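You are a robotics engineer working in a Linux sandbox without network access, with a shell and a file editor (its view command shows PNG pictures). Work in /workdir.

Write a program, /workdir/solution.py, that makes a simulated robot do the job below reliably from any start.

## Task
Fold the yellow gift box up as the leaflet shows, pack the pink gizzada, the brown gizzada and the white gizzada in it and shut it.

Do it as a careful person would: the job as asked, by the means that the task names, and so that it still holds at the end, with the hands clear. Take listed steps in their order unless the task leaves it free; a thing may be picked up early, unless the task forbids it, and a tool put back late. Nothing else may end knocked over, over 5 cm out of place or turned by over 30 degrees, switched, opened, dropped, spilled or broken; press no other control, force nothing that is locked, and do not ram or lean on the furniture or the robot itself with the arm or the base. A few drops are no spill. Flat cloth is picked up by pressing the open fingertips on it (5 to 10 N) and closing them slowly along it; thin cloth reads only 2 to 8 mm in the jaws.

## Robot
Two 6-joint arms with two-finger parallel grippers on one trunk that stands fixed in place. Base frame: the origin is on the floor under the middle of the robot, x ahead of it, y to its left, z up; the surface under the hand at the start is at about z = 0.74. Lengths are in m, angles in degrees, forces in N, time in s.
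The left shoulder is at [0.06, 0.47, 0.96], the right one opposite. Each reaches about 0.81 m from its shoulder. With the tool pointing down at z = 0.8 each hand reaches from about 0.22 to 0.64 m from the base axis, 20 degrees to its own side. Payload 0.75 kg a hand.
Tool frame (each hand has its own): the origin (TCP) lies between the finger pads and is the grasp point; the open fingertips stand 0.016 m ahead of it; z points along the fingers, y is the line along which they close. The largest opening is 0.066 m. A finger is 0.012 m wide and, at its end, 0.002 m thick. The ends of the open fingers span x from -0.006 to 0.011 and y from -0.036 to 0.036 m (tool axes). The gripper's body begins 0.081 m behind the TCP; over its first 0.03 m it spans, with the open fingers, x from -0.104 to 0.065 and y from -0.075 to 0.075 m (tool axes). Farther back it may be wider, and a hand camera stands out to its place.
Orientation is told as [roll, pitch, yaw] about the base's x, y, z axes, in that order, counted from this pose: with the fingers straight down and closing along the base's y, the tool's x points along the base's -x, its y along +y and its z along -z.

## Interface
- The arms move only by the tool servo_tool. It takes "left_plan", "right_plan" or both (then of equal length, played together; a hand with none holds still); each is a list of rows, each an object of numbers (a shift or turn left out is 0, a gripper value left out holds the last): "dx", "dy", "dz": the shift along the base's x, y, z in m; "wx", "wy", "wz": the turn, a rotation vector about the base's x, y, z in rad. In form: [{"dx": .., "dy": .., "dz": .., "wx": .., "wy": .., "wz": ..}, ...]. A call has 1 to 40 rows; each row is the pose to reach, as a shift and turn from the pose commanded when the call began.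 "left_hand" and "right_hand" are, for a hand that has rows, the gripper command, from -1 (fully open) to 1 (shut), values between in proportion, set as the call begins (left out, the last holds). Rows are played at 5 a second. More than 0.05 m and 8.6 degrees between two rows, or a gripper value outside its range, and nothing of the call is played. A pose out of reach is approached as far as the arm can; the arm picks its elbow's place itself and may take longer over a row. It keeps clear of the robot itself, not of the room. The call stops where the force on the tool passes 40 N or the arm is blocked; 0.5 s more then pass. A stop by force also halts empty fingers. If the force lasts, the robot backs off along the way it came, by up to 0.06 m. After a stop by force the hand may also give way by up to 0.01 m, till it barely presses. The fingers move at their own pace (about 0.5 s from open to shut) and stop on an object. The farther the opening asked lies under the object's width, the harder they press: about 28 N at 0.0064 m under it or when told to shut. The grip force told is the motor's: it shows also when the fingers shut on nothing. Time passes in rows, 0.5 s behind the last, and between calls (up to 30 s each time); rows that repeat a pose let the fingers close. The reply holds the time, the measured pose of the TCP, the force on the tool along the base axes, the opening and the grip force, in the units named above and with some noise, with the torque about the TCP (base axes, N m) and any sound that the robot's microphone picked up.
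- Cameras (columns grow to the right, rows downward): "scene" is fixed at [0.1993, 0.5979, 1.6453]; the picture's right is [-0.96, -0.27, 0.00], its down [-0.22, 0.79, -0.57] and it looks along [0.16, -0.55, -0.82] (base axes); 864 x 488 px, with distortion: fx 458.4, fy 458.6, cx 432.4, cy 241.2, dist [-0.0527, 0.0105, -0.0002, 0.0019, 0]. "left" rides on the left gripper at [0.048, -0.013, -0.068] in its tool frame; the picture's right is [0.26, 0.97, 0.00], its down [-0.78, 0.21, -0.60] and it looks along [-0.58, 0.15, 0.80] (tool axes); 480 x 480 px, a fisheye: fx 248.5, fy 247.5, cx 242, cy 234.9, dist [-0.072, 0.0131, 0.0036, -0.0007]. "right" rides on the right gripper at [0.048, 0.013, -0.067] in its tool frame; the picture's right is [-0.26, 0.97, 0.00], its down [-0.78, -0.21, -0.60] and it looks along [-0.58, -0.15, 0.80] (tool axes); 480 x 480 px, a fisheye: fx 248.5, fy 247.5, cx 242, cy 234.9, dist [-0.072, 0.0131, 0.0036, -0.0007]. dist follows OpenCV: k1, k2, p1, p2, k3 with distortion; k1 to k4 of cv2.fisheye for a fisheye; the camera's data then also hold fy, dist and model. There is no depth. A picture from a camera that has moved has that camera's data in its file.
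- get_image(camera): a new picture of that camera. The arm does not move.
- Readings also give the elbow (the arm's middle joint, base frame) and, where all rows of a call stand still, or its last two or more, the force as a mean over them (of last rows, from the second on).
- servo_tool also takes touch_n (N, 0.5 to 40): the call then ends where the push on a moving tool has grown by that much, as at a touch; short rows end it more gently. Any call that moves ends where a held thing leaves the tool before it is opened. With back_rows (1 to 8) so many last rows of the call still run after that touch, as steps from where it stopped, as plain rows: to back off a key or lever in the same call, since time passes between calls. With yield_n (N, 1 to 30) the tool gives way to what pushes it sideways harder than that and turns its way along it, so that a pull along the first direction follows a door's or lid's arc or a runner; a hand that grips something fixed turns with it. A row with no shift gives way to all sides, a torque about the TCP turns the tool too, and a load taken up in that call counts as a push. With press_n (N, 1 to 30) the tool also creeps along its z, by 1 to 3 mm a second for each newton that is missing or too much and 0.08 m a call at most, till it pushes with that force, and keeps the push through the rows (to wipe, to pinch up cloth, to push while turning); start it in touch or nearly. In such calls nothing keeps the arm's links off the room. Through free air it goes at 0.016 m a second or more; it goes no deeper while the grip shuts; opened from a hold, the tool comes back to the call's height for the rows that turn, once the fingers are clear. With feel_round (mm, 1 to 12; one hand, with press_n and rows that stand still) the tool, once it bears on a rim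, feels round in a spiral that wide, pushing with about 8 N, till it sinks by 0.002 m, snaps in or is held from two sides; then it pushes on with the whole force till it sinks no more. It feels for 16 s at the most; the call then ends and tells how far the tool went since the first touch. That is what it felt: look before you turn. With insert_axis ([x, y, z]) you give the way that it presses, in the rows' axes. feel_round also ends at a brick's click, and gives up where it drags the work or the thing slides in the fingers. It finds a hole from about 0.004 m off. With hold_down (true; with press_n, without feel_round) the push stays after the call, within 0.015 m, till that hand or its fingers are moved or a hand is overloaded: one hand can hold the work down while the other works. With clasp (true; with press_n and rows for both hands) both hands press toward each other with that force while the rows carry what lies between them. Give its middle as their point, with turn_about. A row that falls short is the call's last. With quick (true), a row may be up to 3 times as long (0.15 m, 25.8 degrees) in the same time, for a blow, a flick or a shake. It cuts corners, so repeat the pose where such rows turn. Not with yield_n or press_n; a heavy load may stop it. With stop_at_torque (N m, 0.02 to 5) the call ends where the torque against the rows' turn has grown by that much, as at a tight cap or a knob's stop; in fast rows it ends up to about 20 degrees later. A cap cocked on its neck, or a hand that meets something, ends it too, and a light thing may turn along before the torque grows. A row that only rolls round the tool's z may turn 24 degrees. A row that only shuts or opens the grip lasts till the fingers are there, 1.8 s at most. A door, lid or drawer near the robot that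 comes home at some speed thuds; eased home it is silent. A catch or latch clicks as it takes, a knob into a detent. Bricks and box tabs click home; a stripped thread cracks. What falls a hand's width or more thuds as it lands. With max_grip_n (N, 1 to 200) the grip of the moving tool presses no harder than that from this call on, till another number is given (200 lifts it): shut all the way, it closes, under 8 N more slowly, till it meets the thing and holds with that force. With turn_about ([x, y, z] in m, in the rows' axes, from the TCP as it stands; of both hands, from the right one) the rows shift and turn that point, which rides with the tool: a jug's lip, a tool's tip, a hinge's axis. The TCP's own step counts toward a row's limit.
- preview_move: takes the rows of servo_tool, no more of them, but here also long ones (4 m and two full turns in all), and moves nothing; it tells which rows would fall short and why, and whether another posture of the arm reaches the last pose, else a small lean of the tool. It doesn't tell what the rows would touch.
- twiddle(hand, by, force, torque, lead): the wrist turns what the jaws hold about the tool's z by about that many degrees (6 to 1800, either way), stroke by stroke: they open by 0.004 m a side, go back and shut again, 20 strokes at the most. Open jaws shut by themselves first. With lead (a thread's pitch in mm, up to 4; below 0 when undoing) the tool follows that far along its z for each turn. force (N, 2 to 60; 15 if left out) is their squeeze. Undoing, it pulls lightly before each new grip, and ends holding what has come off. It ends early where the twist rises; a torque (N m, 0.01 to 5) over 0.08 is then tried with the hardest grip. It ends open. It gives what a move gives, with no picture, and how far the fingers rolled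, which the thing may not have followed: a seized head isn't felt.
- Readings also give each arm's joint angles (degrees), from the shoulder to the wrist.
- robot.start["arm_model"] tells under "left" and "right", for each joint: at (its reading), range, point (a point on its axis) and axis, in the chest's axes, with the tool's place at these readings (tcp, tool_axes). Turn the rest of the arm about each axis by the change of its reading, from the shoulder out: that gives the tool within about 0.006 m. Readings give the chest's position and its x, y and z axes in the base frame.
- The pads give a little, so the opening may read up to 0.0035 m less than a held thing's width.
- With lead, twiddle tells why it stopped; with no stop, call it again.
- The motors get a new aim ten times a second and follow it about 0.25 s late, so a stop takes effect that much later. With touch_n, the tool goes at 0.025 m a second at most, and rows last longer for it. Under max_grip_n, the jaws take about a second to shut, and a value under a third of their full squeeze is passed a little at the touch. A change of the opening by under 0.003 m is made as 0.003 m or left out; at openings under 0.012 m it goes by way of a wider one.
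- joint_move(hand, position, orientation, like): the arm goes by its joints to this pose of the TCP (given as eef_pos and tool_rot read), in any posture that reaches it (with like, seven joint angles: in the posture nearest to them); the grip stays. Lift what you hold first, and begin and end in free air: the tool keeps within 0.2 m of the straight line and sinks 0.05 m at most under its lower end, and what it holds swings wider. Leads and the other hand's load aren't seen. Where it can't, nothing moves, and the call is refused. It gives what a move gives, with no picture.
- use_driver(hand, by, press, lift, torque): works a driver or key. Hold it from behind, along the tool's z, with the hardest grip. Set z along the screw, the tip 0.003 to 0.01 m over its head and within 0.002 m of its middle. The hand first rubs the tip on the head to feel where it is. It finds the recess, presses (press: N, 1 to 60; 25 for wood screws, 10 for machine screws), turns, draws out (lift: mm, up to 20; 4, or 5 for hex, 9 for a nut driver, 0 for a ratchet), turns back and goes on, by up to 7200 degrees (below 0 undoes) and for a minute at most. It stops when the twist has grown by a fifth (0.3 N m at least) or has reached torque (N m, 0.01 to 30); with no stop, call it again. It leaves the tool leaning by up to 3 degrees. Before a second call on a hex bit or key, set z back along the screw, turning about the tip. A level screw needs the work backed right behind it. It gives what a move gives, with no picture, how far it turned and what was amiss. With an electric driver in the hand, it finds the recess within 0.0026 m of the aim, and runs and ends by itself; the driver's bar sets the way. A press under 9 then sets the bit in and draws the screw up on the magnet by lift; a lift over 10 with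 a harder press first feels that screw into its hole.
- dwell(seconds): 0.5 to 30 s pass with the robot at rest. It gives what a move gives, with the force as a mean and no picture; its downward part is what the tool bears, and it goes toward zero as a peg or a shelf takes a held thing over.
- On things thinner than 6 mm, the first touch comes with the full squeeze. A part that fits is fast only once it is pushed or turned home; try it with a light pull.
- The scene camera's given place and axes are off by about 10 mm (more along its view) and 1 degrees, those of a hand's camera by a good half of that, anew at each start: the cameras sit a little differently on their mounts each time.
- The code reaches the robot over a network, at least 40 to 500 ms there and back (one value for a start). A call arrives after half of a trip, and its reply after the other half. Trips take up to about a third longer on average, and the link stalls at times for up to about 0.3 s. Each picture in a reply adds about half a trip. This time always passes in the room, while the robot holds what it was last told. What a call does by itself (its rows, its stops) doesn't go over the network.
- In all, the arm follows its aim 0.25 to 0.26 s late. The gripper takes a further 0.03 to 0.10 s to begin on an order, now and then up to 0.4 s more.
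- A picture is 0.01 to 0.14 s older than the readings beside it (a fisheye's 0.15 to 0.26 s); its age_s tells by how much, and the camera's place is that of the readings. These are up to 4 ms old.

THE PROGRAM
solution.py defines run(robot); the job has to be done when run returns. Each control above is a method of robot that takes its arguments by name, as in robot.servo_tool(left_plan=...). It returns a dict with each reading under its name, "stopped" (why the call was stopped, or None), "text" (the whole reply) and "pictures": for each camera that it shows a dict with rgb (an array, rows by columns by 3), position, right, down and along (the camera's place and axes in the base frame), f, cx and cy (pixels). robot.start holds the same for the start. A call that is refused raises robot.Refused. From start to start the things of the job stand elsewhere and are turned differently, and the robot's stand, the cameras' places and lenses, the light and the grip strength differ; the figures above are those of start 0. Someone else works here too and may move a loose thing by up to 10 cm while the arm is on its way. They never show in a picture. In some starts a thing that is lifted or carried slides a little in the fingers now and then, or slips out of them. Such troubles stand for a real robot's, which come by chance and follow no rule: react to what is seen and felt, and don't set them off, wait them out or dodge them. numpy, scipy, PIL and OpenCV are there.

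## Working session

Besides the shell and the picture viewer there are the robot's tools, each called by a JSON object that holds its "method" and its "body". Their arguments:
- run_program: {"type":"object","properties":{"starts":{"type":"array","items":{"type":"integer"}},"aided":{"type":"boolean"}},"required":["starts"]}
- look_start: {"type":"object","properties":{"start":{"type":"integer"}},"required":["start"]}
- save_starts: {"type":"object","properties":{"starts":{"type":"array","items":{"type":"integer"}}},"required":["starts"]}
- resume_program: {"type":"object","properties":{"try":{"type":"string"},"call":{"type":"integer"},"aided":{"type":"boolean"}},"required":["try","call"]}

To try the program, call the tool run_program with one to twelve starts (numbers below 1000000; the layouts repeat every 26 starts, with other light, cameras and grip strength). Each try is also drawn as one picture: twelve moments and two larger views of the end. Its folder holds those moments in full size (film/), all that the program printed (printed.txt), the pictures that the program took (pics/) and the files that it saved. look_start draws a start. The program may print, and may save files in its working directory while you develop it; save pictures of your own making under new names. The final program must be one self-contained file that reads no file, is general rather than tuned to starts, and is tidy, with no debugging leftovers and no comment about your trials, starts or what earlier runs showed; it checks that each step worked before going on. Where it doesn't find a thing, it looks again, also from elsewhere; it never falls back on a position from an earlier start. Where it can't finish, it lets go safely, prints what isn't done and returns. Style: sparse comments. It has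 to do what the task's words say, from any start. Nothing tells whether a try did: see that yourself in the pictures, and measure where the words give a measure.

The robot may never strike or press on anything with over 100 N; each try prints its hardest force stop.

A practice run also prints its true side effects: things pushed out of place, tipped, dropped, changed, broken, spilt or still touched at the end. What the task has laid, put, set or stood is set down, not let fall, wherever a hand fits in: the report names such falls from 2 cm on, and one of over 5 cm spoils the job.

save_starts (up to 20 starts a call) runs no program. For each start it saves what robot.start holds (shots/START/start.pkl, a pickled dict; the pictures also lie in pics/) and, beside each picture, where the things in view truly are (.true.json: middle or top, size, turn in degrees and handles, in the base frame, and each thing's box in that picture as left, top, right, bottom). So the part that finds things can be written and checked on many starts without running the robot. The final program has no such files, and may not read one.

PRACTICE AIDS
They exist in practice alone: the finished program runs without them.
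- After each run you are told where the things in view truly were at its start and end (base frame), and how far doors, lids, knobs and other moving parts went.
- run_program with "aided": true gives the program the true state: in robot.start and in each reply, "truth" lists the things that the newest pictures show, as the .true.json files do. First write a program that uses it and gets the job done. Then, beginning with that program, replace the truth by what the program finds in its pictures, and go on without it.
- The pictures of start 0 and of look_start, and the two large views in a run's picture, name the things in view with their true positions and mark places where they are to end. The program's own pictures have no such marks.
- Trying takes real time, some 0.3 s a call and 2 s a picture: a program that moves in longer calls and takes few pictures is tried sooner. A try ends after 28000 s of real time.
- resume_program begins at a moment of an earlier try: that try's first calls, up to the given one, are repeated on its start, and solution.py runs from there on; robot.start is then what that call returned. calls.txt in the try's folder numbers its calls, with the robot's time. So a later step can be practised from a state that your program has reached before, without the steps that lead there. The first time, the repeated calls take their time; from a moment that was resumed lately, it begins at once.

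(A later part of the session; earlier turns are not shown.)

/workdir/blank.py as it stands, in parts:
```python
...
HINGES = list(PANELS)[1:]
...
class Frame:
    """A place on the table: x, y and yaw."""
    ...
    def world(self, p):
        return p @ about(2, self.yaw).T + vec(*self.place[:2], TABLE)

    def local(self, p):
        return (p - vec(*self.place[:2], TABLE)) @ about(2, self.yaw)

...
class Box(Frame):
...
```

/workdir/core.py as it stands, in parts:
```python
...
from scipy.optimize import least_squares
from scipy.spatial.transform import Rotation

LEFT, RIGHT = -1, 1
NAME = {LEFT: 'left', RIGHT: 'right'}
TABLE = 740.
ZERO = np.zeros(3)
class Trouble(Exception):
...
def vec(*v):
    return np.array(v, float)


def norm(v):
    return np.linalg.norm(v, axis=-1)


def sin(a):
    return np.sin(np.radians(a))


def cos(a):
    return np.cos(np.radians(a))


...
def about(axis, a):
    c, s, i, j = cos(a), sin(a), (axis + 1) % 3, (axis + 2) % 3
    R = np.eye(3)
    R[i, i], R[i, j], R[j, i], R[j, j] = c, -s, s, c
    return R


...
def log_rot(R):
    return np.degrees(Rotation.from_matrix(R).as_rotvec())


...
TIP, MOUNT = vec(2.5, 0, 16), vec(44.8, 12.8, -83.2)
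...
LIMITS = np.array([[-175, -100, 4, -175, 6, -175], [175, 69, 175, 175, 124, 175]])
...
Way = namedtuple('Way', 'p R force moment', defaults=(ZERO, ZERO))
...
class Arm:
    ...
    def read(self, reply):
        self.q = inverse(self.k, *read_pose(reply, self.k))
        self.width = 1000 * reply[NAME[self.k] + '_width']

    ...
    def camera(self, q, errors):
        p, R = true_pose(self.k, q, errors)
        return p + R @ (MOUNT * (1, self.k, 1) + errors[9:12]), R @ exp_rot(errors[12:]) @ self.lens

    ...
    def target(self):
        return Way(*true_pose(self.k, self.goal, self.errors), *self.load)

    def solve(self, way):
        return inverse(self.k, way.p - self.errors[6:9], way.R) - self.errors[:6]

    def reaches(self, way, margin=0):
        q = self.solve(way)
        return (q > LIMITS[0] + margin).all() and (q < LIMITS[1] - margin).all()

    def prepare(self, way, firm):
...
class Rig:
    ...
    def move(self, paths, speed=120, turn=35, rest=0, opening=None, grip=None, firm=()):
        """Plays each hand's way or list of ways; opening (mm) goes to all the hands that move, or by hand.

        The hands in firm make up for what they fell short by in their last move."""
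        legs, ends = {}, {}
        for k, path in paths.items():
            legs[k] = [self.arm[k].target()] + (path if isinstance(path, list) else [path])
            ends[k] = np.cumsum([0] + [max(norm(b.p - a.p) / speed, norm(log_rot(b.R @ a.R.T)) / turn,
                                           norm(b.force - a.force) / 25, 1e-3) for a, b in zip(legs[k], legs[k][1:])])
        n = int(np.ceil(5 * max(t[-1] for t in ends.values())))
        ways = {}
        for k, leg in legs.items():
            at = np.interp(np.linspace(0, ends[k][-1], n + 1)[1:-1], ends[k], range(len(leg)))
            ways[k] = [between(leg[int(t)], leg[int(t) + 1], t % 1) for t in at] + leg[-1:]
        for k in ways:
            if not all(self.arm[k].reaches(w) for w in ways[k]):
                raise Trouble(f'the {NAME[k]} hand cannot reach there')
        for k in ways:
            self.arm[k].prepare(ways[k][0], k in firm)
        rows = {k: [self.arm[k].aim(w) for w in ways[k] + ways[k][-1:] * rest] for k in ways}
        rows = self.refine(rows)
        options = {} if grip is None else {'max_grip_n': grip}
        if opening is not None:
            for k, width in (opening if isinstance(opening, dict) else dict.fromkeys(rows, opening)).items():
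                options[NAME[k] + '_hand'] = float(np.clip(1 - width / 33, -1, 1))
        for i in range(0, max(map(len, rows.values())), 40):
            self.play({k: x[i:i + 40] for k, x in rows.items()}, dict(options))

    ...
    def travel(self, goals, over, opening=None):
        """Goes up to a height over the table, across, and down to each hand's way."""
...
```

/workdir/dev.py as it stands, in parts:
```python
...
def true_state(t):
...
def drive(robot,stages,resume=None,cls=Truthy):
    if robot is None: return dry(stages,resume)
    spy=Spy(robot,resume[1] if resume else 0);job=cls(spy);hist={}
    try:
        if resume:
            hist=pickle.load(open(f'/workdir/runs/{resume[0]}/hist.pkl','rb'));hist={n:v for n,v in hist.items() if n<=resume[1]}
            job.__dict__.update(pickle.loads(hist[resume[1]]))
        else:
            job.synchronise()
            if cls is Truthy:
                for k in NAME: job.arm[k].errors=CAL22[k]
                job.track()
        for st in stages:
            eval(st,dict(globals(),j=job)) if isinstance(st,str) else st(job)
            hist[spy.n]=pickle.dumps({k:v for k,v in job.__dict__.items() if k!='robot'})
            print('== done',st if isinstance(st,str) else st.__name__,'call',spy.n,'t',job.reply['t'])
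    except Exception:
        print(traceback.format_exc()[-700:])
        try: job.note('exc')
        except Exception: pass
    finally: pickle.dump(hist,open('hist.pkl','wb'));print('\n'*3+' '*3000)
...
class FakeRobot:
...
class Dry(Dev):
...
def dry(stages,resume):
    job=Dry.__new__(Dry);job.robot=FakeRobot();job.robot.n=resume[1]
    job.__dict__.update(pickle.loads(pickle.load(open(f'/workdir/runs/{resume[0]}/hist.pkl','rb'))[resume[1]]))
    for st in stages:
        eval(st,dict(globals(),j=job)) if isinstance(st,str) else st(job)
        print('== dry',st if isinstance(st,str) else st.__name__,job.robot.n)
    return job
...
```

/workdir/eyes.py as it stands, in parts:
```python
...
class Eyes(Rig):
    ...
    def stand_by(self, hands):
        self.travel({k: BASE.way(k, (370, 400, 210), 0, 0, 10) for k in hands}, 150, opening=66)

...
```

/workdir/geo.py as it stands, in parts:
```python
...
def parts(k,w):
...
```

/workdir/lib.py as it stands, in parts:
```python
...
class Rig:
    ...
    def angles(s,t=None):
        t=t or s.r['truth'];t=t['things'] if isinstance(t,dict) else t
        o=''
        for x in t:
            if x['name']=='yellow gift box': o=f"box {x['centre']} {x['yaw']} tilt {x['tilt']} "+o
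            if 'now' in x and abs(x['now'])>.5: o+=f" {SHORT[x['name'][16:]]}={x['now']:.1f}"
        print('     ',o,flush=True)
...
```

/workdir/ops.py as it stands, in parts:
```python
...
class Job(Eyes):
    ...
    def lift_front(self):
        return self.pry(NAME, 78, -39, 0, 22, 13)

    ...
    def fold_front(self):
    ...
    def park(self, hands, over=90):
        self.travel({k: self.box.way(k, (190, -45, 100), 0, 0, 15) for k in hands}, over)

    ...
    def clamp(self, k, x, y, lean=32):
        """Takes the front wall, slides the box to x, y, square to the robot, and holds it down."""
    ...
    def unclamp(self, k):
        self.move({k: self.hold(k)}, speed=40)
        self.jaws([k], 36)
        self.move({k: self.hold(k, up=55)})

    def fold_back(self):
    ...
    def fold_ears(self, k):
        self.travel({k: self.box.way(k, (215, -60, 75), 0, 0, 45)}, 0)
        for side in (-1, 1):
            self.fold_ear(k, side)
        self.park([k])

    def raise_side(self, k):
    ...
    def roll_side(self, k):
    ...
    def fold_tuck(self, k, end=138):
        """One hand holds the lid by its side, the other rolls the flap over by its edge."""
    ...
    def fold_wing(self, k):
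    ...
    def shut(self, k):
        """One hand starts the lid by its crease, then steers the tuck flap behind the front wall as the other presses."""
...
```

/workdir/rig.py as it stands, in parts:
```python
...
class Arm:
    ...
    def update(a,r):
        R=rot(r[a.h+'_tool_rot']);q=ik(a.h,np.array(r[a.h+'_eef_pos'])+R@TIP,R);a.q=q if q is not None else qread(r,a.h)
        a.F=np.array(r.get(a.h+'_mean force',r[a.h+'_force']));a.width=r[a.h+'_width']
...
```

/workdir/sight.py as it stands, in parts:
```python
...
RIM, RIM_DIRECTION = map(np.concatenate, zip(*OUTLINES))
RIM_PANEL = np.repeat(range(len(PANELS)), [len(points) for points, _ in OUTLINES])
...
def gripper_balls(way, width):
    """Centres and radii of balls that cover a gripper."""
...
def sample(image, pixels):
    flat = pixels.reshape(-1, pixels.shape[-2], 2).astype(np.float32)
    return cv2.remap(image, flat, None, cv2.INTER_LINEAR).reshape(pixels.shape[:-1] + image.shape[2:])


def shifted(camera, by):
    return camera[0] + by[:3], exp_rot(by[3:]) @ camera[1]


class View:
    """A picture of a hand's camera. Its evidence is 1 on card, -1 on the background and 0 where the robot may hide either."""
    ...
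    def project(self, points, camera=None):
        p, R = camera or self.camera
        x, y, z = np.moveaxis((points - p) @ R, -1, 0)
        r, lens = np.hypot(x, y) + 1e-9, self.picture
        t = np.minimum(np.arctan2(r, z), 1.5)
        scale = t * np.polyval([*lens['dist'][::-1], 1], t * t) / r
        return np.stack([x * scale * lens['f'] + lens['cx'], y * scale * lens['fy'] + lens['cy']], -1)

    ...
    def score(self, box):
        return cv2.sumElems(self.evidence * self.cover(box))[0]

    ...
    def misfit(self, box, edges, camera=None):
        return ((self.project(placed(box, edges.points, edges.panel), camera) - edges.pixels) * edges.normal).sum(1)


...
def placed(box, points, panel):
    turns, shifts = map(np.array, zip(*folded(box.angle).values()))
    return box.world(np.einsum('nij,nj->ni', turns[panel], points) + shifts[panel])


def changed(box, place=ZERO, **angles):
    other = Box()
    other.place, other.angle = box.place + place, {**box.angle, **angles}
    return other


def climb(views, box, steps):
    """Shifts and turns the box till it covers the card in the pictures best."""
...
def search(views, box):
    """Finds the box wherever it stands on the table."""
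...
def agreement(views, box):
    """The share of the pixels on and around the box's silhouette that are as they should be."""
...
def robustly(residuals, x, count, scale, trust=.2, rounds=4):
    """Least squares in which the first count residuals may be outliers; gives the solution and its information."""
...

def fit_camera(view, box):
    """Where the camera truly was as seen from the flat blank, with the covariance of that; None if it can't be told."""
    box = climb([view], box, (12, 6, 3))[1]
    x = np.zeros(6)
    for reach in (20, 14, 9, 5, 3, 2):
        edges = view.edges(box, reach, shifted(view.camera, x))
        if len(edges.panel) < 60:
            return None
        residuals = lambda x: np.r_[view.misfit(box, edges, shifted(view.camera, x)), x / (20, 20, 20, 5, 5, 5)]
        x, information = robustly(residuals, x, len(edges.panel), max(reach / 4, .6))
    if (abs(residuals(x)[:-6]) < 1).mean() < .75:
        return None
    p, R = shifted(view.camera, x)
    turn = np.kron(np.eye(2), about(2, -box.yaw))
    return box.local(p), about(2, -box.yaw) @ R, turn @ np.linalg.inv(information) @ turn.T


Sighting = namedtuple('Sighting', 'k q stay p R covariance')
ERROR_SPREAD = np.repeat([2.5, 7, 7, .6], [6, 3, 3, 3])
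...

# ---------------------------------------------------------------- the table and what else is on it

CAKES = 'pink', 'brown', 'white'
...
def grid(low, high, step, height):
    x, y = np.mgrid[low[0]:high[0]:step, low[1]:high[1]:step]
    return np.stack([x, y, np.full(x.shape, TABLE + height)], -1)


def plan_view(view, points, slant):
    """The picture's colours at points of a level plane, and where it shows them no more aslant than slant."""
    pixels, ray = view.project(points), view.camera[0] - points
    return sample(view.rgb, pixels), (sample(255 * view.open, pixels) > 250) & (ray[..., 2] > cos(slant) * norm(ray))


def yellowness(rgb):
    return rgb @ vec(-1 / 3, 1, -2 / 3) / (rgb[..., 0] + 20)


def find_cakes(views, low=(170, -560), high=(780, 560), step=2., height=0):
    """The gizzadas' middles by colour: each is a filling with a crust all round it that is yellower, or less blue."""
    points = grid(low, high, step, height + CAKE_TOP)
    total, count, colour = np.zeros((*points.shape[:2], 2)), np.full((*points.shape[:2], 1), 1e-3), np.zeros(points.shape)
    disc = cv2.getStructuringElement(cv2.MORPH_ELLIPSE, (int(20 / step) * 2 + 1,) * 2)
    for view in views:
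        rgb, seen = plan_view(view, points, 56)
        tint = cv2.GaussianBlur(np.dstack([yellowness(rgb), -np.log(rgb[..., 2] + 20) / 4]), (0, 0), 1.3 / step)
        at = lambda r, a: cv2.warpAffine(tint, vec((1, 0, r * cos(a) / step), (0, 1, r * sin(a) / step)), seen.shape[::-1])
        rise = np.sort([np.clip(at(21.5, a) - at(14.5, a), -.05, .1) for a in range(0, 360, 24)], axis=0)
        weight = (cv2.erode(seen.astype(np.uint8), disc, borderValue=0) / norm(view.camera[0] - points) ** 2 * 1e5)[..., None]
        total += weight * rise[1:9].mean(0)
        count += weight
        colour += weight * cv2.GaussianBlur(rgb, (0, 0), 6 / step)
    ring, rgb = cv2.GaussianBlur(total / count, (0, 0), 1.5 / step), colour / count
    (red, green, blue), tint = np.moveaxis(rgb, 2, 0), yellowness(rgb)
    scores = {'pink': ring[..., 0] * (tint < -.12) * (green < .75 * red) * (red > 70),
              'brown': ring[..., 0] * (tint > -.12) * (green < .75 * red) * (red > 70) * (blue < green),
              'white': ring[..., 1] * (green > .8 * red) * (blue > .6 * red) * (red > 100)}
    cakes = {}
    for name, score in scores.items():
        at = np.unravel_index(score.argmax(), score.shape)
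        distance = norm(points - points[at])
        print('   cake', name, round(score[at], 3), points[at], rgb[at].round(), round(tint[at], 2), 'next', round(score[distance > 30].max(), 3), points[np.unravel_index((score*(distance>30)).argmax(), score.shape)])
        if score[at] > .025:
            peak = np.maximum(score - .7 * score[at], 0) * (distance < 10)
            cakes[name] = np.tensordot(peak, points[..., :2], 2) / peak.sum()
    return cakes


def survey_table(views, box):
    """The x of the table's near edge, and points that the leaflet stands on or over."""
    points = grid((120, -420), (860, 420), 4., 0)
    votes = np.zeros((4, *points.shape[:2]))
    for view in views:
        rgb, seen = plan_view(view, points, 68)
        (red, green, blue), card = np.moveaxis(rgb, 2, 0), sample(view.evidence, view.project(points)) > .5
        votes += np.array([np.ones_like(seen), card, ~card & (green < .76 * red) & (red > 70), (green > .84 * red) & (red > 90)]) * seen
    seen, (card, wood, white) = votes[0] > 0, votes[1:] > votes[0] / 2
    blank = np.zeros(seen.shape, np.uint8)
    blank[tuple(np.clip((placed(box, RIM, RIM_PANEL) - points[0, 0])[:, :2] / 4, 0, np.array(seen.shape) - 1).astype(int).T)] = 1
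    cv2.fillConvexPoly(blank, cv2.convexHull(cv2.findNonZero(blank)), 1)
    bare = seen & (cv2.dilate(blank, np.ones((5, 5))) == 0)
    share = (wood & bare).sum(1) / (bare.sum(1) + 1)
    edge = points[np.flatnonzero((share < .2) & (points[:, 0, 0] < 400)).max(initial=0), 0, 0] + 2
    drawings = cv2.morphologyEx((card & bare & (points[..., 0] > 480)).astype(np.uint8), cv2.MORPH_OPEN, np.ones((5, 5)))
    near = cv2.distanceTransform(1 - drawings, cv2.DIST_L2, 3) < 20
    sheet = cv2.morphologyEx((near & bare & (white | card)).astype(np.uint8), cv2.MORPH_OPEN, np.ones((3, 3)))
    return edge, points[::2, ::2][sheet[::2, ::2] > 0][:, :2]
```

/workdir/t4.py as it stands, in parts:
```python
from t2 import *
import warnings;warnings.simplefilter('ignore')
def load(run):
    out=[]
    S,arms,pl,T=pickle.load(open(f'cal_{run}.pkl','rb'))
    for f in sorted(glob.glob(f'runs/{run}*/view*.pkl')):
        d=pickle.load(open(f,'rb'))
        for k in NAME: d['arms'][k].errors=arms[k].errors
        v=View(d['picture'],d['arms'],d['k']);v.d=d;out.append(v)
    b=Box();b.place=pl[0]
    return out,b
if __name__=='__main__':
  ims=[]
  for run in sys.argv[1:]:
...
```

View /workdir/m.png

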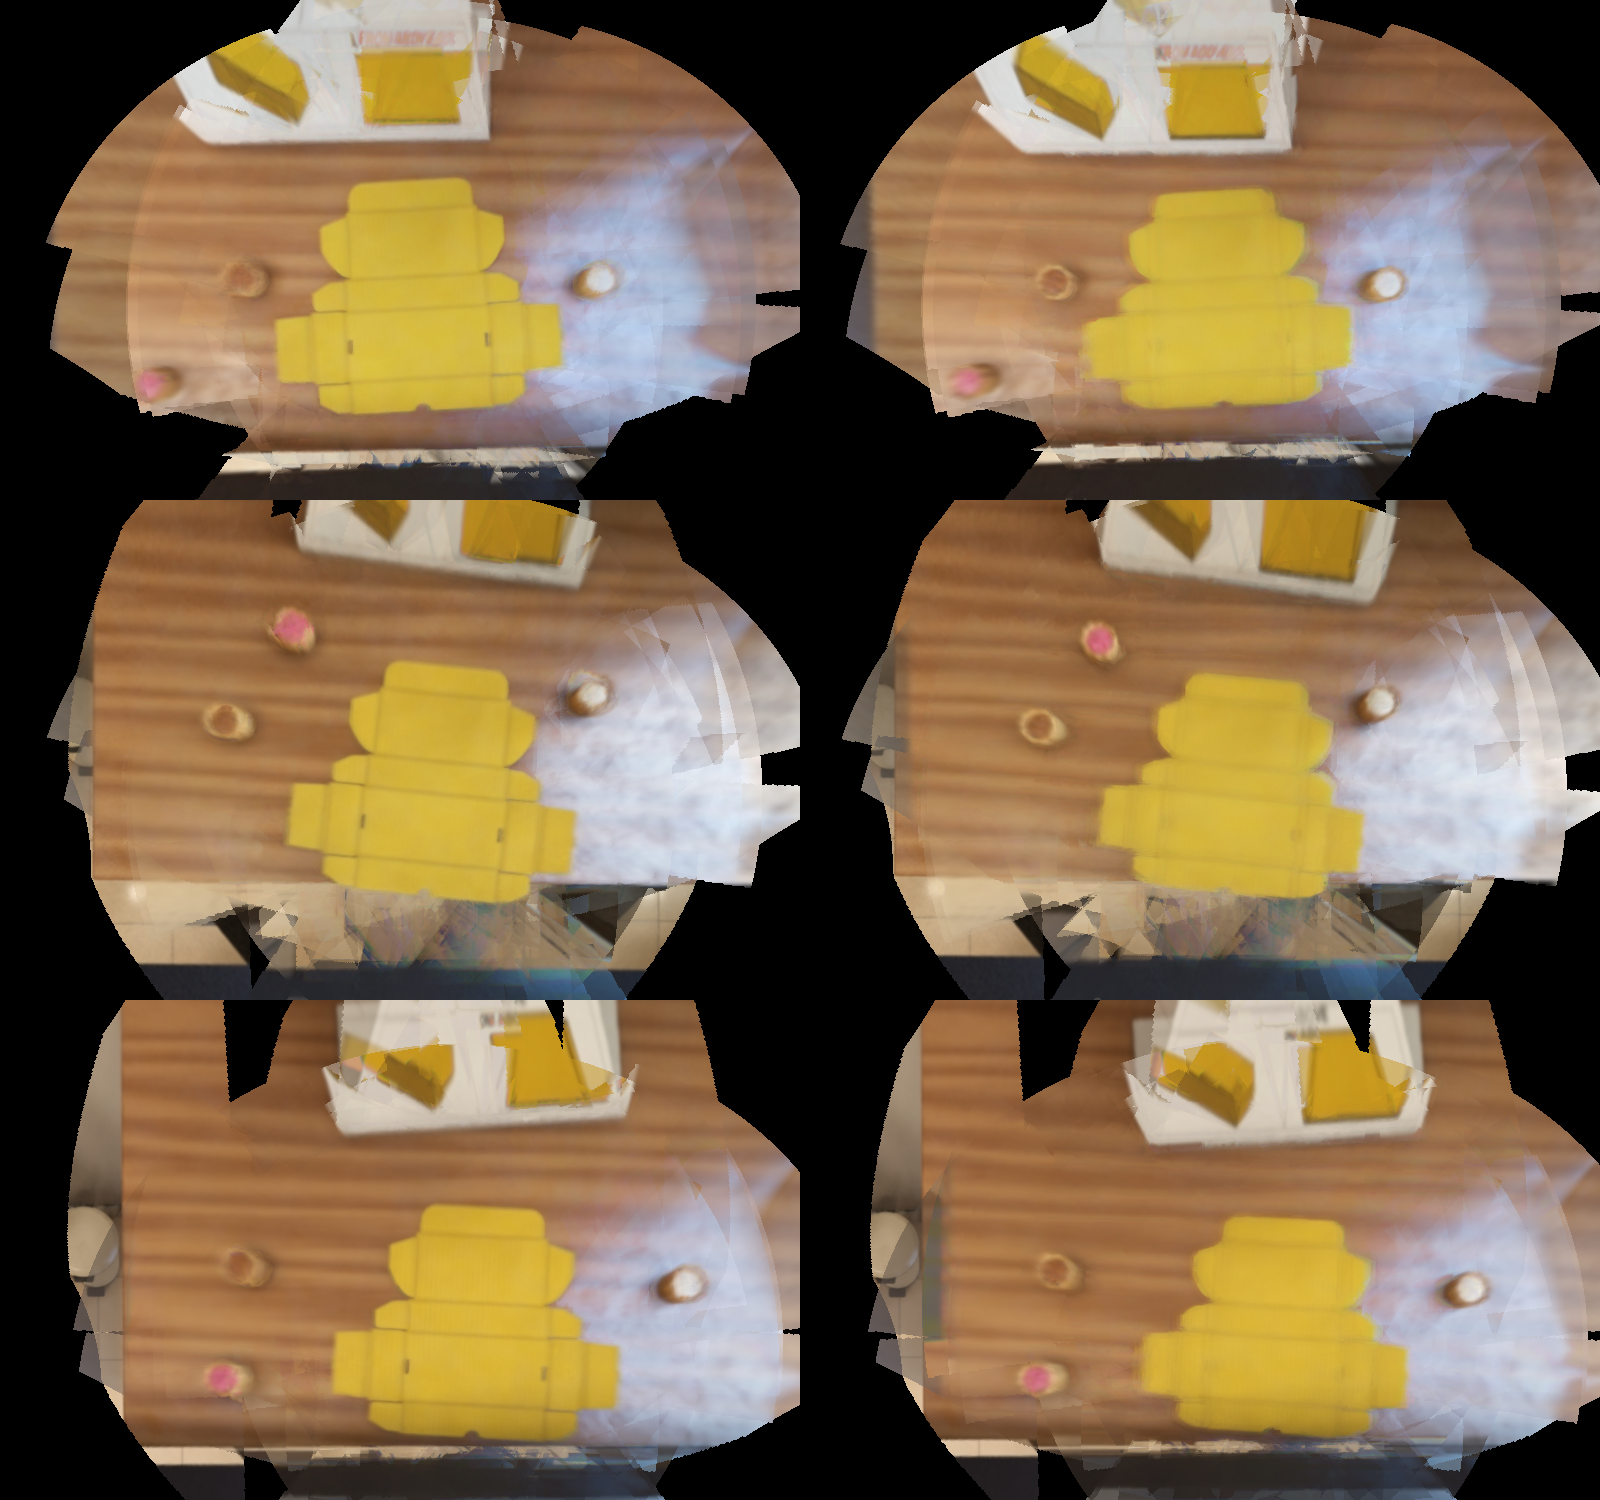

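```bash
cd /workdir && python3 - <<'E'
s=open('dev.py').read()
s=s.replace('''    job=Dry.__new__(Dry);job.robot=FakeRobot();job.robot.n=resume[1]
    job.__dict__.update(pickle.loads(pickle.load(open(f'/workdir/runs/{resume[0]}/hist.pkl','rb'))[resume[1]]))
''','''    if resume:
        job=Dry.__new__(Dry);job.robot=FakeRobot();job.robot.n=resume[1]
        job.__dict__.update(pickle.loads(pickle.load(open(f'/workdir/runs/{resume[0]}/hist.pkl','rb'))[resume[1]]))
    else:
        r=FakeRobot();r.start=pickle.load(open('/workdir/shots/22/start.pkl','rb'));job=Dry(r)
''')
open('dev.py','w').write(s)
E
cat > t7.py <<'E'
from dev import *
import geo
X=int(sys.argv[1]);X2=max(X,395)
LOW=[]
send=Dry.send
def rec(s,rows,options):
    for k in rows:
        w=s.arm[k].width if NAME[k]+'_hand' not in options else 33*(1-options[NAME[k]+'_hand'])
        for p,R in rows[k]:
            P=np.concatenate([x.P for x in geo.parts(k,round(w)).values()])@R.T+p
            LOW.append(P[P[:,2]<TABLE+45])
    LOW.append(np.c_[placed(s.box,RIM,RIM_PANEL)[:,:2],np.full(len(RIM),TABLE)])
    send(s,rows,options)
Dry.send=rec
st=[f'setattr(j.box,"place",vec({X},0,-90)),j.stand_by(NAME)','j.lift_front(),j.box.angle.update(F=10)','j.fold_front()',f'j.clamp(LEFT,{X},-20,10)','j.fold_back()',f'j.clamp(LEFT,{X2},-10),j.fold_ears(RIGHT),j.unclamp(LEFT),j.park([LEFT])',
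f'j.clamp(RIGHT,{X2},-10),j.fold_ears(LEFT)','j.raise_side(LEFT),j.roll_side(LEFT)',f'j.park([LEFT]),j.unclamp(RIGHT),j.park([RIGHT]),j.clamp(LEFT,{X2},-10)','j.raise_side(RIGHT),j.roll_side(RIGHT)',
'j.park([RIGHT]),j.unclamp(LEFT),j.park([LEFT])','setattr(j.box,"place",j.box.place+(0,30,0)),j.fold_tuck(RIGHT)','j.fold_wing(LEFT),j.park([RIGHT],175)','j.park([LEFT],0),j.fold_wing(RIGHT)','j.park([RIGHT],0),j.shut(RIGHT),j.park([RIGHT])']
dry(st,None)
P=np.concatenate(LOW);im=np.full((500,1000,3),255,np.uint8)
for p in P[np.argsort(-P[:,2])]:
    h=int(np.clip((p[2]-TABLE)*5,0,230));cv2.circle(im,(int(500-p[1]),int(650-p[0])),2,(h,h,255) if p[2]<TABLE+30 else (255,200,200),-1)
for y in range(-400,401,100): cv2.line(im,(500-y,0),(500-y,500),(0,0,0));cv2.putText(im,str(y),(500-y,495),0,.4,(0,0,0))
for x in range(200,651,100): cv2.line(im,(0,650-x),(1000,650-x),(0,0,0));cv2.putText(im,str(x),(0,650-x),0,.4,(0,0,0))
cv2.imwrite('m.png',im)
E
time python3 t7.py 352 | grep -v "hover\|short" | cut -c1-170
```

```text
== dry setattr(j.box,"place",vec(352,0,-90)),j.stand_by(NAME) 1
== dry j.lift_front(),j.box.angle.update(F=10) 10
== dry j.fold_front() 19
== dry j.clamp(LEFT,352,-20,10) 23
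   ~ 24 L.f-/F=-5 L.f+/F=-0
   ~ 30 R.f+/rw=-1
== dry j.fold_back() 45
   ~ 50 L.f-/F=-5 L.f+/F=-0
   ~ 57 L.f-/F=-5 L.f+/F=-0
   ~ 59 R.rail/rw=6
   ~ 63 L.f-/F=-5 L.f+/F=-0
== dry j.clamp(LEFT,395,-10),j.fold_ears(RIGHT),j.unclamp(LEFT),j.park([LEFT]) 67
   ~ 72 R.f+/F=-5 R.f-/F=-0
   ~ 79 R.f+/F=-5 R.f-/F=-0
   ~ 81 L.rail/lw=6
   ~ 85 R.f+/F=-5 R.f-/F=-0
== dry j.clamp(RIGHT,395,-10),j.fold_ears(LEFT) 85
   ~ 93 L.cam/T=5
   ~ 98 L.cam/lw=5
   ~ 99 L.cam/lw=5 L.cam/L=5
   ~ 100 L.cam/L=5 L.cam/lw=5
   ~ 102 L.cam/lw=5 L.cam/L=5
   ~ 103 L.cam/L=5 L.cam/lw=5
   ~ 113 L.cam/lw=5 L.cam/L=5
== dry j.raise_side(LEFT),j.roll_side(LEFT) 114
   ~ 115 R.f+/F=-5 R.f-/F=-0
== dry j.park([LEFT]),j.unclamp(RIGHT),j.park([RIGHT]),j.clamp(LEFT,395,-10) 123
   ~ 124 L.f-/F=-5 L.f+/F=-0 R.joint6=7
   ~ 125 R.joint6=7
   ~ 131 R.cam/T=5
   ~ 136 R.cam/rw=5
   ~ 137 R.cam/rw=4 R.cam/L=5
   ~ 138 R.cam/rw=5 R.cam/L=5
   ~ 140 R.cam/L=5 R.cam/rw=5
   ~ 141 R.cam/rw=5 R.cam/L=5
   ~ 143 R.cam/rw=4 R.cam/L=5
   ~ 145 R.cam/rw=3 R.cam/L=5
   ~ 146 R.cam/rw=4 R.cam/L=5
   ~ 150 R.cam/rw=3 R.cam/L=5
   ~ 151 R.cam/rw=4 R.cam/L=5
== dry j.raise_side(RIGHT),j.roll_side(RIGHT) 152
   ~ 153 L.f-/F=-5 L.f+/F=-0
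== dry j.park([RIGHT]),j.unclamp(LEFT),j.park([LEFT]) 157
   ~ 161 L.f-/lw=-2 L.f-/L=-2 L.f+/L=-1 L.f+/lw=-1
== dry setattr(j.box,"place",j.box.place+(0,30,0)),j.fold_tuck(RIGHT) 174
   ~ 177 R.f+/T=-2 R.f-/T=-1 R.f+/L=-1 R.f-/L=0
== dry j.fold_wing(LEFT),j.park([RIGHT],175) 188
   ~ 192 L.f-/T=-2 L.f+/T=-2 L.f-/L=-1 L.f+/L=0
== dry j.park([LEFT],0),j.fold_wing(RIGHT) 202
   ~ 207 L.f-/T=-1 L.f-/L=-1 L.f+/L=-0 L.f+/T=0
   ~ 210 R.f+/L=-3 R.f-/L=-2
   ~ 219 L.body/stand=1
   ~ 220 R.f+/L=-0 R.f-/L=-0
== dry j.park([RIGHT],0),j.shut(RIGHT),j.park([RIGHT]) 227
real	0m16.678s
user	0m15.954s
sys	0m0.219s
```

View /workdir/m.png

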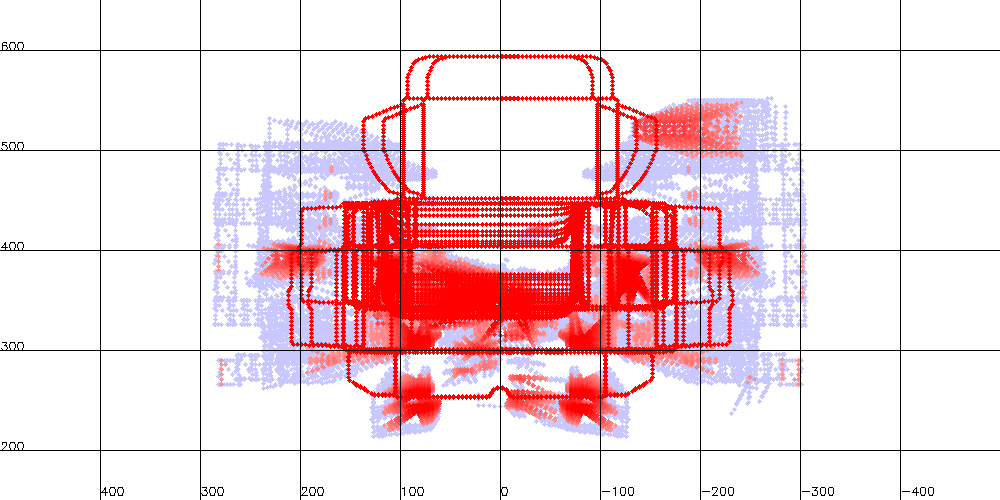

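```bash
cd /workdir && cp sight.py old/sight5.py && cp eyes.py old/eyes5.py && cp ops.py old/ops5.py && python3 - <<'E'
s=open('sight.py').read()
i=s.index('def survey_table')
s=s[:i]+'''def table_bounds(views):
    """The x of the table's near edge, and the y up to which it is seen to the right and to the left."""
    points = grid((120, -560), (600, 560), 4., 0)
    seen_by, wood = np.zeros((2, *points.shape[:2]))
    for view in views:
        rgb, seen = plan_view(view, points, 55)
        red, green, blue = np.moveaxis(rgb, 2, 0)
        seen_by += seen
        wood += seen & (red > 70) & (green < .8 * red) & (yellowness(rgb) < .14)
    wood = cv2.morphologyEx((wood > .4 * seen_by).astype(np.uint8), cv2.MORPH_OPEN, np.ones((7, 7)))
    x, y = points[wood.sum(1) > 25, 0, 0], points[0, wood.sum(0) > 25, 1]
    if not len(x) or not len(y):
        raise Trouble('the table is not to be made out')
    return x.min(), y.min(), y.max()


def find_leaflet(views, box):
    """Points of the table that the leaflet stands on or hides: yellow drawings off the blank, and the white round them."""
    points = grid((480, -480), (860, 480), 4., 0)
    votes = np.zeros((3, *points.shape[:2]))
    for view in views:
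        rgb, seen = plan_view(view, points, 68)
        card = sample(view.evidence, view.project(points)) > .5
        votes += np.array([np.ones_like(seen), card, (rgb[..., 1] > .84 * rgb[..., 0]) & (rgb[..., 0] > 90)]) * seen
    card, white = votes[1:] > votes[0] / 2
    blank = np.zeros(card.shape, np.uint8)
    cells = (placed(box, RIM, RIM_PANEL) - points[0, 0])[:, 1::-1] / 4
    cv2.fillConvexPoly(blank, cv2.convexHull(cells.astype(np.int32)), 1)
    bare = cv2.dilate(blank, np.ones((5, 5))) == 0
    drawings = cv2.morphologyEx((card & bare).astype(np.uint8), cv2.MORPH_OPEN, np.ones((9, 9)))
    near = cv2.distanceTransform(1 - drawings, cv2.DIST_L2, 3) < 20
    sheet = cv2.morphologyEx((near & bare & (white | card)).astype(np.uint8), cv2.MORPH_OPEN, np.ones((5, 5)))
    return points[::2, ::2][sheet[::2, ::2] > 0][:, :2]
'''
s=s.replace('''def find_cakes(views, low=(170, -560), high=(780, 560), step=2., height=0):''','''def find_cakes(views, leaflet, low=(170, -560), high=(780, 560), step=2., height=0):''')
s=s.replace('''    ring, rgb = cv2.GaussianBlur(total / count, (0, 0), 1.5 / step), colour / count
''','''    ring, rgb = cv2.GaussianBlur(total / count, (0, 0), 1.5 / step), colour / count
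    ring[gap(points, leaflet) < 10] = 0
''')
s=s.replace("""'white': ring[..., 1] *""","""'white': .6 * ring[..., 1] *""").replace("if score[at] > .025:","if score[at] > .028:")
s=s.replace('''def fit_camera(view, box):''','''def locate(views, box, hinges):
    """Fits the box to the pictures; the given hinges may be anywhere, the others are near their last angles."""
    expected, box = box.angle, climb(views, box, (8, 4, 2))[1]
    for _ in range(2 * bool(hinges)):
        for name in hinges:
            trials = [changed(box, **{name: a}) for a in (box.angle[name], *range(-4, 150, 4))]
            box = max(trials, key=lambda t: sum(v.score(t) for v in views) - 3 * abs(t.angle[name] - expected[name]))
        box = climb(views, box, (4, 2))[1]
    spread = np.r_[10, 10, 5, [15 if name in hinges else 2 for name in HINGES], np.tile(np.repeat([.8, .15], 3), len(views))]

    def unpack(x):
        cameras = [shifted(view.camera, by) for view, by in zip(views, x[3 + len(HINGES):].reshape(-1, 6))]
        return changed(box, x[:3], **{name: box.angle[name] + by for name, by in zip(HINGES, x[3:])}), cameras

    def residuals(x):
        trial, cameras = unpack(x)
        return np.concatenate([v.misfit(trial, e, c) for v, e, c in zip(views, edges, cameras)] + [x / spread])
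    x = np.zeros(len(spread))
    for reach in (7, 4, 2):
        trial, cameras = unpack(x)
        edges = [view.edges(trial, reach, camera) for view, camera in zip(views, cameras)]
        x = robustly(residuals, x, sum(len(e.panel) for e in edges), max(reach / 4, .6), rounds=2)[0]
    return unpack(x)[0]


def fit_camera(view, box):''')
s=s.replace('''def plan_view(''','''def gap(points, others):
    """How far each point is from the nearest of the others, as seen from above."""
    return cKDTree(np.array(others)[:, :2]).query(np.array(points)[..., :2])[0]


def plan_view(''')
open('sight.py','w').write(s)
s=open('core.py').read()
s=s.replace('from scipy.spatial.transform','from scipy.spatial import cKDTree\nfrom scipy.spatial.transform')
s=s.replace('''    def reaches(self, way, margin=0):
        q = self.solve(way)
        return (q > LIMITS[0] + margin).all() and (q < LIMITS[1] - margin).all()
''','''    def margin(self, way):
        q = self.solve(way)
        return np.minimum(q - LIMITS[0], LIMITS[1] - q).min()
''').replace("if not all(self.arm[k].reaches(w) for w in ways[k]):","if min(map(self.arm[k].margin, ways[k])) <= 0:")
open('core.py','w').write(s)
E
cat > eyes.py <<'E'
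from sight import *

BASE = Frame(0, 0, -90)
# facing, tilt, lean and the camera's distance
GAZES = ((0, 0, 15, 330), (0, 0, 50, 290), (-45, 0, 35, 290), (-90, 0, 10, 300), (-90, -30, 10, 280), (-135, -25, -15, 280),
         (0, 30, 25, 280), (0, -25, 25, 280), (45, 10, 20, 290), (90, 20, -10, 300), (90, 45, 0, 260), (90, 15, -35, 280),
         (0, 0, 62, 250), (0, 0, 25, 220))
# the fingertips' place to the side and ahead, facing and lean
GLANCES = (330, 470, 90, -25), (300, 330, 0, -10), (200, 520, 90, -35), (420, 400, 45, -15), (300, 400, -90, -10), (150, 330, 0, 10)


class Eyes(Rig):
    def __init__(self, robot):
        super().__init__(robot)
        self.box, self.cakes = Box(), {}
        self.leaflet = np.linspace((590, -500), (590, 500), 100)

    def note(self, tag=''):
        pass

    def view(self, k):
        return View(self.robot.get_image(camera=NAME[k])['pictures'][NAME[k]], self.arm, k)

    def views(self, hands):
        self.move({k: self.arm[k].target() for k in hands})
        return [self.view(k) for k in hands]

    def room(self, k, way, width=66):
        """How far a hand would be from the robot's stand, the leaflet and its joints' stops (a degree counts as 2 mm)."""
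        centres, radii = gripper_balls(way, width)
        x, z = centres[:, 0], centres[:, 2]
        free = np.minimum(np.maximum(x - 195, z - 890), gap(centres, self.leaflet) + .3 * (z - TABLE)) - radii
        return min(free.min(), 2 * self.arm[k].margin(way))

    def gaze(self, k, target, facing, tilt, lean, distance):
        """A way from which the hand's camera sees target, drawn in toward the shoulder where it must be."""
        R = BASE.way(k, ZERO, facing, tilt, lean).R
        off = np.interp(R[2, 2], (-.85, -.5), (12, -3))
        p = target - R @ (distance * vec(-sin(off), 0, cos(off)) + MOUNT * (1, k, 1))
        ways = (Way(p + (x, -k * y, 0), R) for x, y in sorted(np.mgrid[-90:91:30, 0:151:30].reshape(2, -1).T, key=norm))
        return next((way for way in ways if self.room(k, way) > 18), None)

    def stand_by(self, hands):
        self.travel({k: BASE.way(k, (370, 400, 210), 0, 0, 10) for k in hands}, 150, opening=66)

    def find_box(self, hinges=()):
        for side, ahead in ((150, 400), (220, 330), (150, 470)):
            self.travel({k: BASE.way(k, (side, ahead, 270), 0, 0, 22) for k in NAME}, 270, opening=66)
            views = self.views(NAME)
            box = search(views, self.box)
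            if agreement(views, box) > .7:
                self.box = box
                return
        raise Trouble('the box is not to be found')

    def calibrate(self):
        """Finds the errors of both arms from many sightings of the flat blank; gives the pictures."""
        for _ in range(3):
            self.find_box()
            views, sightings = [], []
            for k in NAME:
                self.stand_by([-k])
                for way in filter(None, [self.gaze(k, self.box.world(vec(0, 40, 0)), *gaze) for gaze in GAZES]):
                    self.travel({k: way}, 0)
                    views += self.views([k])
                    sightings += filter(None, [sight(views[-1], self.box)])
                self.stand_by([k])
            if min(sum(s.k == k for s in sightings) for k in NAME) < 9:
                continue
            self.box.place, misfits = fit_arms(self.arm, sightings, self.box.place)
            print('   misfits', misfits.round(1), [a.errors.round(1) for a in self.arm.values()])
            if (misfits > 5).sum() <= 2:
                for view in views:
                    view.camera = self.arm[view.k].camera(view.q, self.arm[view.k].errors)
                return views
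        raise Trouble('the pictures of the blank do not agree')

    def glance(self, side, ahead, facing, lean):
        self.travel({k: BASE.way(k, (side, ahead, 230), facing, 0, lean) for k in NAME}, 230, opening=66)
        return self.views(NAME)

    def survey(self, views):
        """Finds the table's edges, the leaflet and the gizzadas."""
        leaflet = find_leaflet(views, self.box)
        if len(leaflet) > 50:
            self.leaflet = leaflet
        glances = [view for glance in GLANCES[:2] for view in self.glance(*glance)]
        self.edge, self.right, self.left = table_bounds(views + glances)
        self.cakes = find_cakes(views + glances, self.leaflet)
        print('   table', self.edge, self.right, self.left, 'leaflet', self.leaflet.min(0), self.leaflet.max(0))
        for name in CAKES:
            if name not in self.cakes:
                self.seek(name)

    def seek(self, name):
        for glance in GLANCES:
            found = find_cakes(self.glance(*glance), self.leaflet)
            if name in found:
                self.cakes[name] = found[name]
                return
        raise Trouble(f'the {name} gizzada is not to be found')

    def look(self, *hinges, hands=NAME):
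        """Brings the box's place and angles up to date."""
        for lean in (40, 25, 50):
            ways = {k: self.gaze(k, self.box.world(vec(0, 20, 30)), 0, 0, lean, 310) for k in hands}
            self.travel(ways, 0, opening=66)
            views = self.views(hands)
            box = locate(views, self.box, hinges)
            print('   agreement', round(agreement(views, box), 3))
            if agreement(views, box) < .9:
                box = locate(views, search(views, self.box), hinges or HINGES)
                print('   agreement', round(agreement(views, box), 3))
            if agreement(views, box) > .9:
                self.box = box
                return self.note('looked')
        raise Trouble('the box does not look as it should')
E
python3 - <<'E'
s=open('/workdir/sight.py').read()
s=s.replace("def fit_camera(view, box):","def sight(view, box):")
s=s.replace("return box.local(p), about(2, -box.yaw) @ R, turn","return Sighting(view.k, view.q, box.local(p), about(2, -box.yaw) @ R, turn").replace("@ turn.T\n","@ turn.T)\n")
i=s.index("Sighting = namedtuple");j=s.index("# ---------------------------------------------------------------- the table")
s=s[:i]+'''Sighting = namedtuple('Sighting', 'k q p R covariance')
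ERROR_SPREAD = np.repeat([2.5, 7, 7, .6], [6, 3, 3, 3])
MODEL_SPREAD = np.repeat([.6, .1], 3)


def fit_arms(arms, sightings, place):
    """Sets the arms' errors from sightings of the blank; gives its place and how ill each sighting fits."""
    whiten = [np.linalg.inv(np.linalg.cholesky(s.covariance + np.diag(MODEL_SPREAD ** 2))) for s in sightings]

    def residuals(x):
        errors, frame, r = dict(zip(NAME, x[:30].reshape(2, 15))), Frame(*x[30:]), []
        for s, W in zip(sightings, whiten):
            p, R = arms[s.k].camera(s.q, errors[s.k])
            r.append(W @ np.r_[frame.local(p) - s.p, log_rot(about(2, -frame.yaw) @ R @ s.R.T)])
        return np.r_[np.ravel(r), x[:30] / np.tile(ERROR_SPREAD, 2), (x[30:] - place) / 200]
    x, count = np.r_[np.zeros(30), place], 6 * len(sightings)
    for scale in (100, 10, 3):
        x = robustly(residuals, x, count, scale, scale ** 2, 2)[0]
    arms[LEFT].errors, arms[RIGHT].errors = x[:30].reshape(2, 15)
    return x[30:], norm(residuals(x)[:count].reshape(-1, 6))


'''+s[j:]
open('/workdir/sight.py','w').write(s)
E
cd /workdir; sed -i 's/^if __name__.*/if 0:/' t2.py t1.py
cat > t6.py <<'E'
from t4 import *
import sight as S_
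for run in sys.argv[1:]:
    V,b=load(run);x,_,_,G=true_state(V[0].d['truth']);G.update(true_state(V[1].d['truth'])[3]);fr=Frame(*x)
    G={n:b.world(fr.local(g))[:2] for n,g in G.items()}
    t=time.time();e=table_bounds(V);L=find_leaflet(V,b);print(run,'edge',e,'leaf',L.min(0),L.max(0),len(L),round(time.time()-t,1))
    t=time.time();C=find_cakes(V,L);print({n:C[n]-G[n] for n in C},round(time.time()-t,1))
    for W in (V[3:4]+V[17:18],V[3:4],V[8:9]):
        t=time.time();c=locate(W,changed(b,vec(8,-9,3)),('F','B'));print(c.place-b.place,vec(*c.angle.values()),round(agreement(W,c),3),round(time.time()-t,1))
E
sed -i 's/S,arms,pl,T=pickle.load(open(f.cal_{run}.pkl.,.rb.))/import sight;old=sight.Sighting;sight.Sighting=namedtuple("Sighting","k q stay p R c");S,arms,pl,T=pickle.load(open(f"cal_{run}.pkl","rb"));sight.Sighting=old/' t4.py; python3 t6.py 061 062_start5 062_start8
```

```text
061 edge (np.float64(176.0), np.float64(-228.0), np.float64(344.0)) leaf [ 640. -128.] [856. 352.] 1447 0.1
   cake pink 0.0 [ 170.  -560.   755.5] [0. 0. 0.] 0.0 next 0.0 [ 170.  -560.   755.5]
   cake brown 0.043 [428.  220.  755.5] [153. 105.  76.] 0.02 next 0.012 [522.   92.  755.5]
   cake white 0.048 [ 424.  -280.   755.5] [217. 211. 204.] 0.01 next 0.013 [630.    0.  755.5]
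{'brown': array([-0.3, -0.6]), 'white': array([-0.1,  1.3])} 2.8
[-0.3  0.2  0. ] [-0.1 -0.2  0.3 -0.  -0.3  0.1  0.  -0.1 -0.2 -0.2 -0.1 -0.5  0.4 -0.4 -0.   0.1] 0.983 0.4
[-0.3  0.   0. ] [-0.  -0.2  0.3  0.   0.  -0.1  0.1  0.   0.   0.  -0.1 -0.2 -0.1 -0.3 -0.   0.1] 0.98 0.2
[ 0.5 -0.1  0.1] [ 0.2  0.1  0.2 -0.3  0.  -0.2  0.3  0.   0.   0.   0.  -0.3  0.   0.2 -0.2 -0.2] 0.982 0.2
062_start5 edge (np.float64(280.0), np.float64(-392.0), np.float64(460.0)) leaf [ 728. -296.] [856. 144.] 685 0.1
   cake pink 0.1 [640.  150.  755.5] [213. 108. 125.] -0.2 next 0.0 [ 170.  -560.   755.5]
   cake brown 0.047 [512.  242.  755.5] [156. 107.  80.] 0.01 next 0.012 [308.  124.  755.5]
   cake white 0.047 [ 546.  -270.   755.5] [203. 198. 184.] 0.03 next 0.021 [270.  392.  755.5]
{'pink': array([-1.3, -1.4]), 'brown': array([-0.1, -0.8]), 'white': array([-0.7,  0.7])} 2.3
[ 0.3  0.2 -0. ] [ 0.3  0.2 -0.1 -0.  -0.1  0.2  0.4  0.2 -0.2 -0.2  0.2 -0.3 -0.2 -0.1  0.2  0.3] 0.972 0.4
[-0.  -0.2 -0.1] [ 1.  -0.1  0.2  0.1  0.  -0.2  0.4  0.   0.   0.   0.2  0.  -0.1  0.   0.2  0.3] 0.977 0.2
[ 0.3  0.7 -0.1] [ 0.9 -0.6  0.9 -0.2  0.  -0.3 -0.2  0.   0.   0.   0.  -0.3  0.1 -0.4 -0.1  0. ] 0.979 0.2
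062_start8 edge (np.float64(180.0), np.float64(-460.0), np.float64(420.0)) leaf [ 656. -344.] [856.  96.] 1004 0.1
   cake pink 0.1 [280.  246.  755.5] [203. 102. 124.] -0.22 next 0.0 [ 170.  -560.   755.5]
   cake brown 0.055 [444.  220.  755.5] [150. 104.  86.] -0.02 next 0.016 [240.   56.  755.5]
   cake white 0.049 [ 416.  -404.   755.5] [225. 217. 199.] 0.04 next 0.026 [ 658.  -198.   755.5]
{'pink': array([-0.9, -0.4]), 'brown': array([-0.2,  0.3]), 'white': array([-0.2,  1.3])} 2.3
[0.1 0.3 0. ] [ 0.5 -0.1  0.3 -0.2 -0.4  0.1  0.2  0.1 -0.2 -0.2 -0.1 -0.1  0.2  0.1 -0.   0. ] 0.977 0.3
[-0.   0.1 -0. ] [ 0.3 -0.2  0.4 -0.1  0.  -0.3  0.4  0.1  0.   0.   0.  -0.1 -0.1  0.  -0.   0. ] 0.982 0.2
[-0.1 -0.4 -0. ] [ 4.  -0.2  0.3 -0.1  0.  -0.2  0.4  0.   0.   0.   0.  -0.1 -0.3  0.   0.   0. ] 0.983 0.2
```

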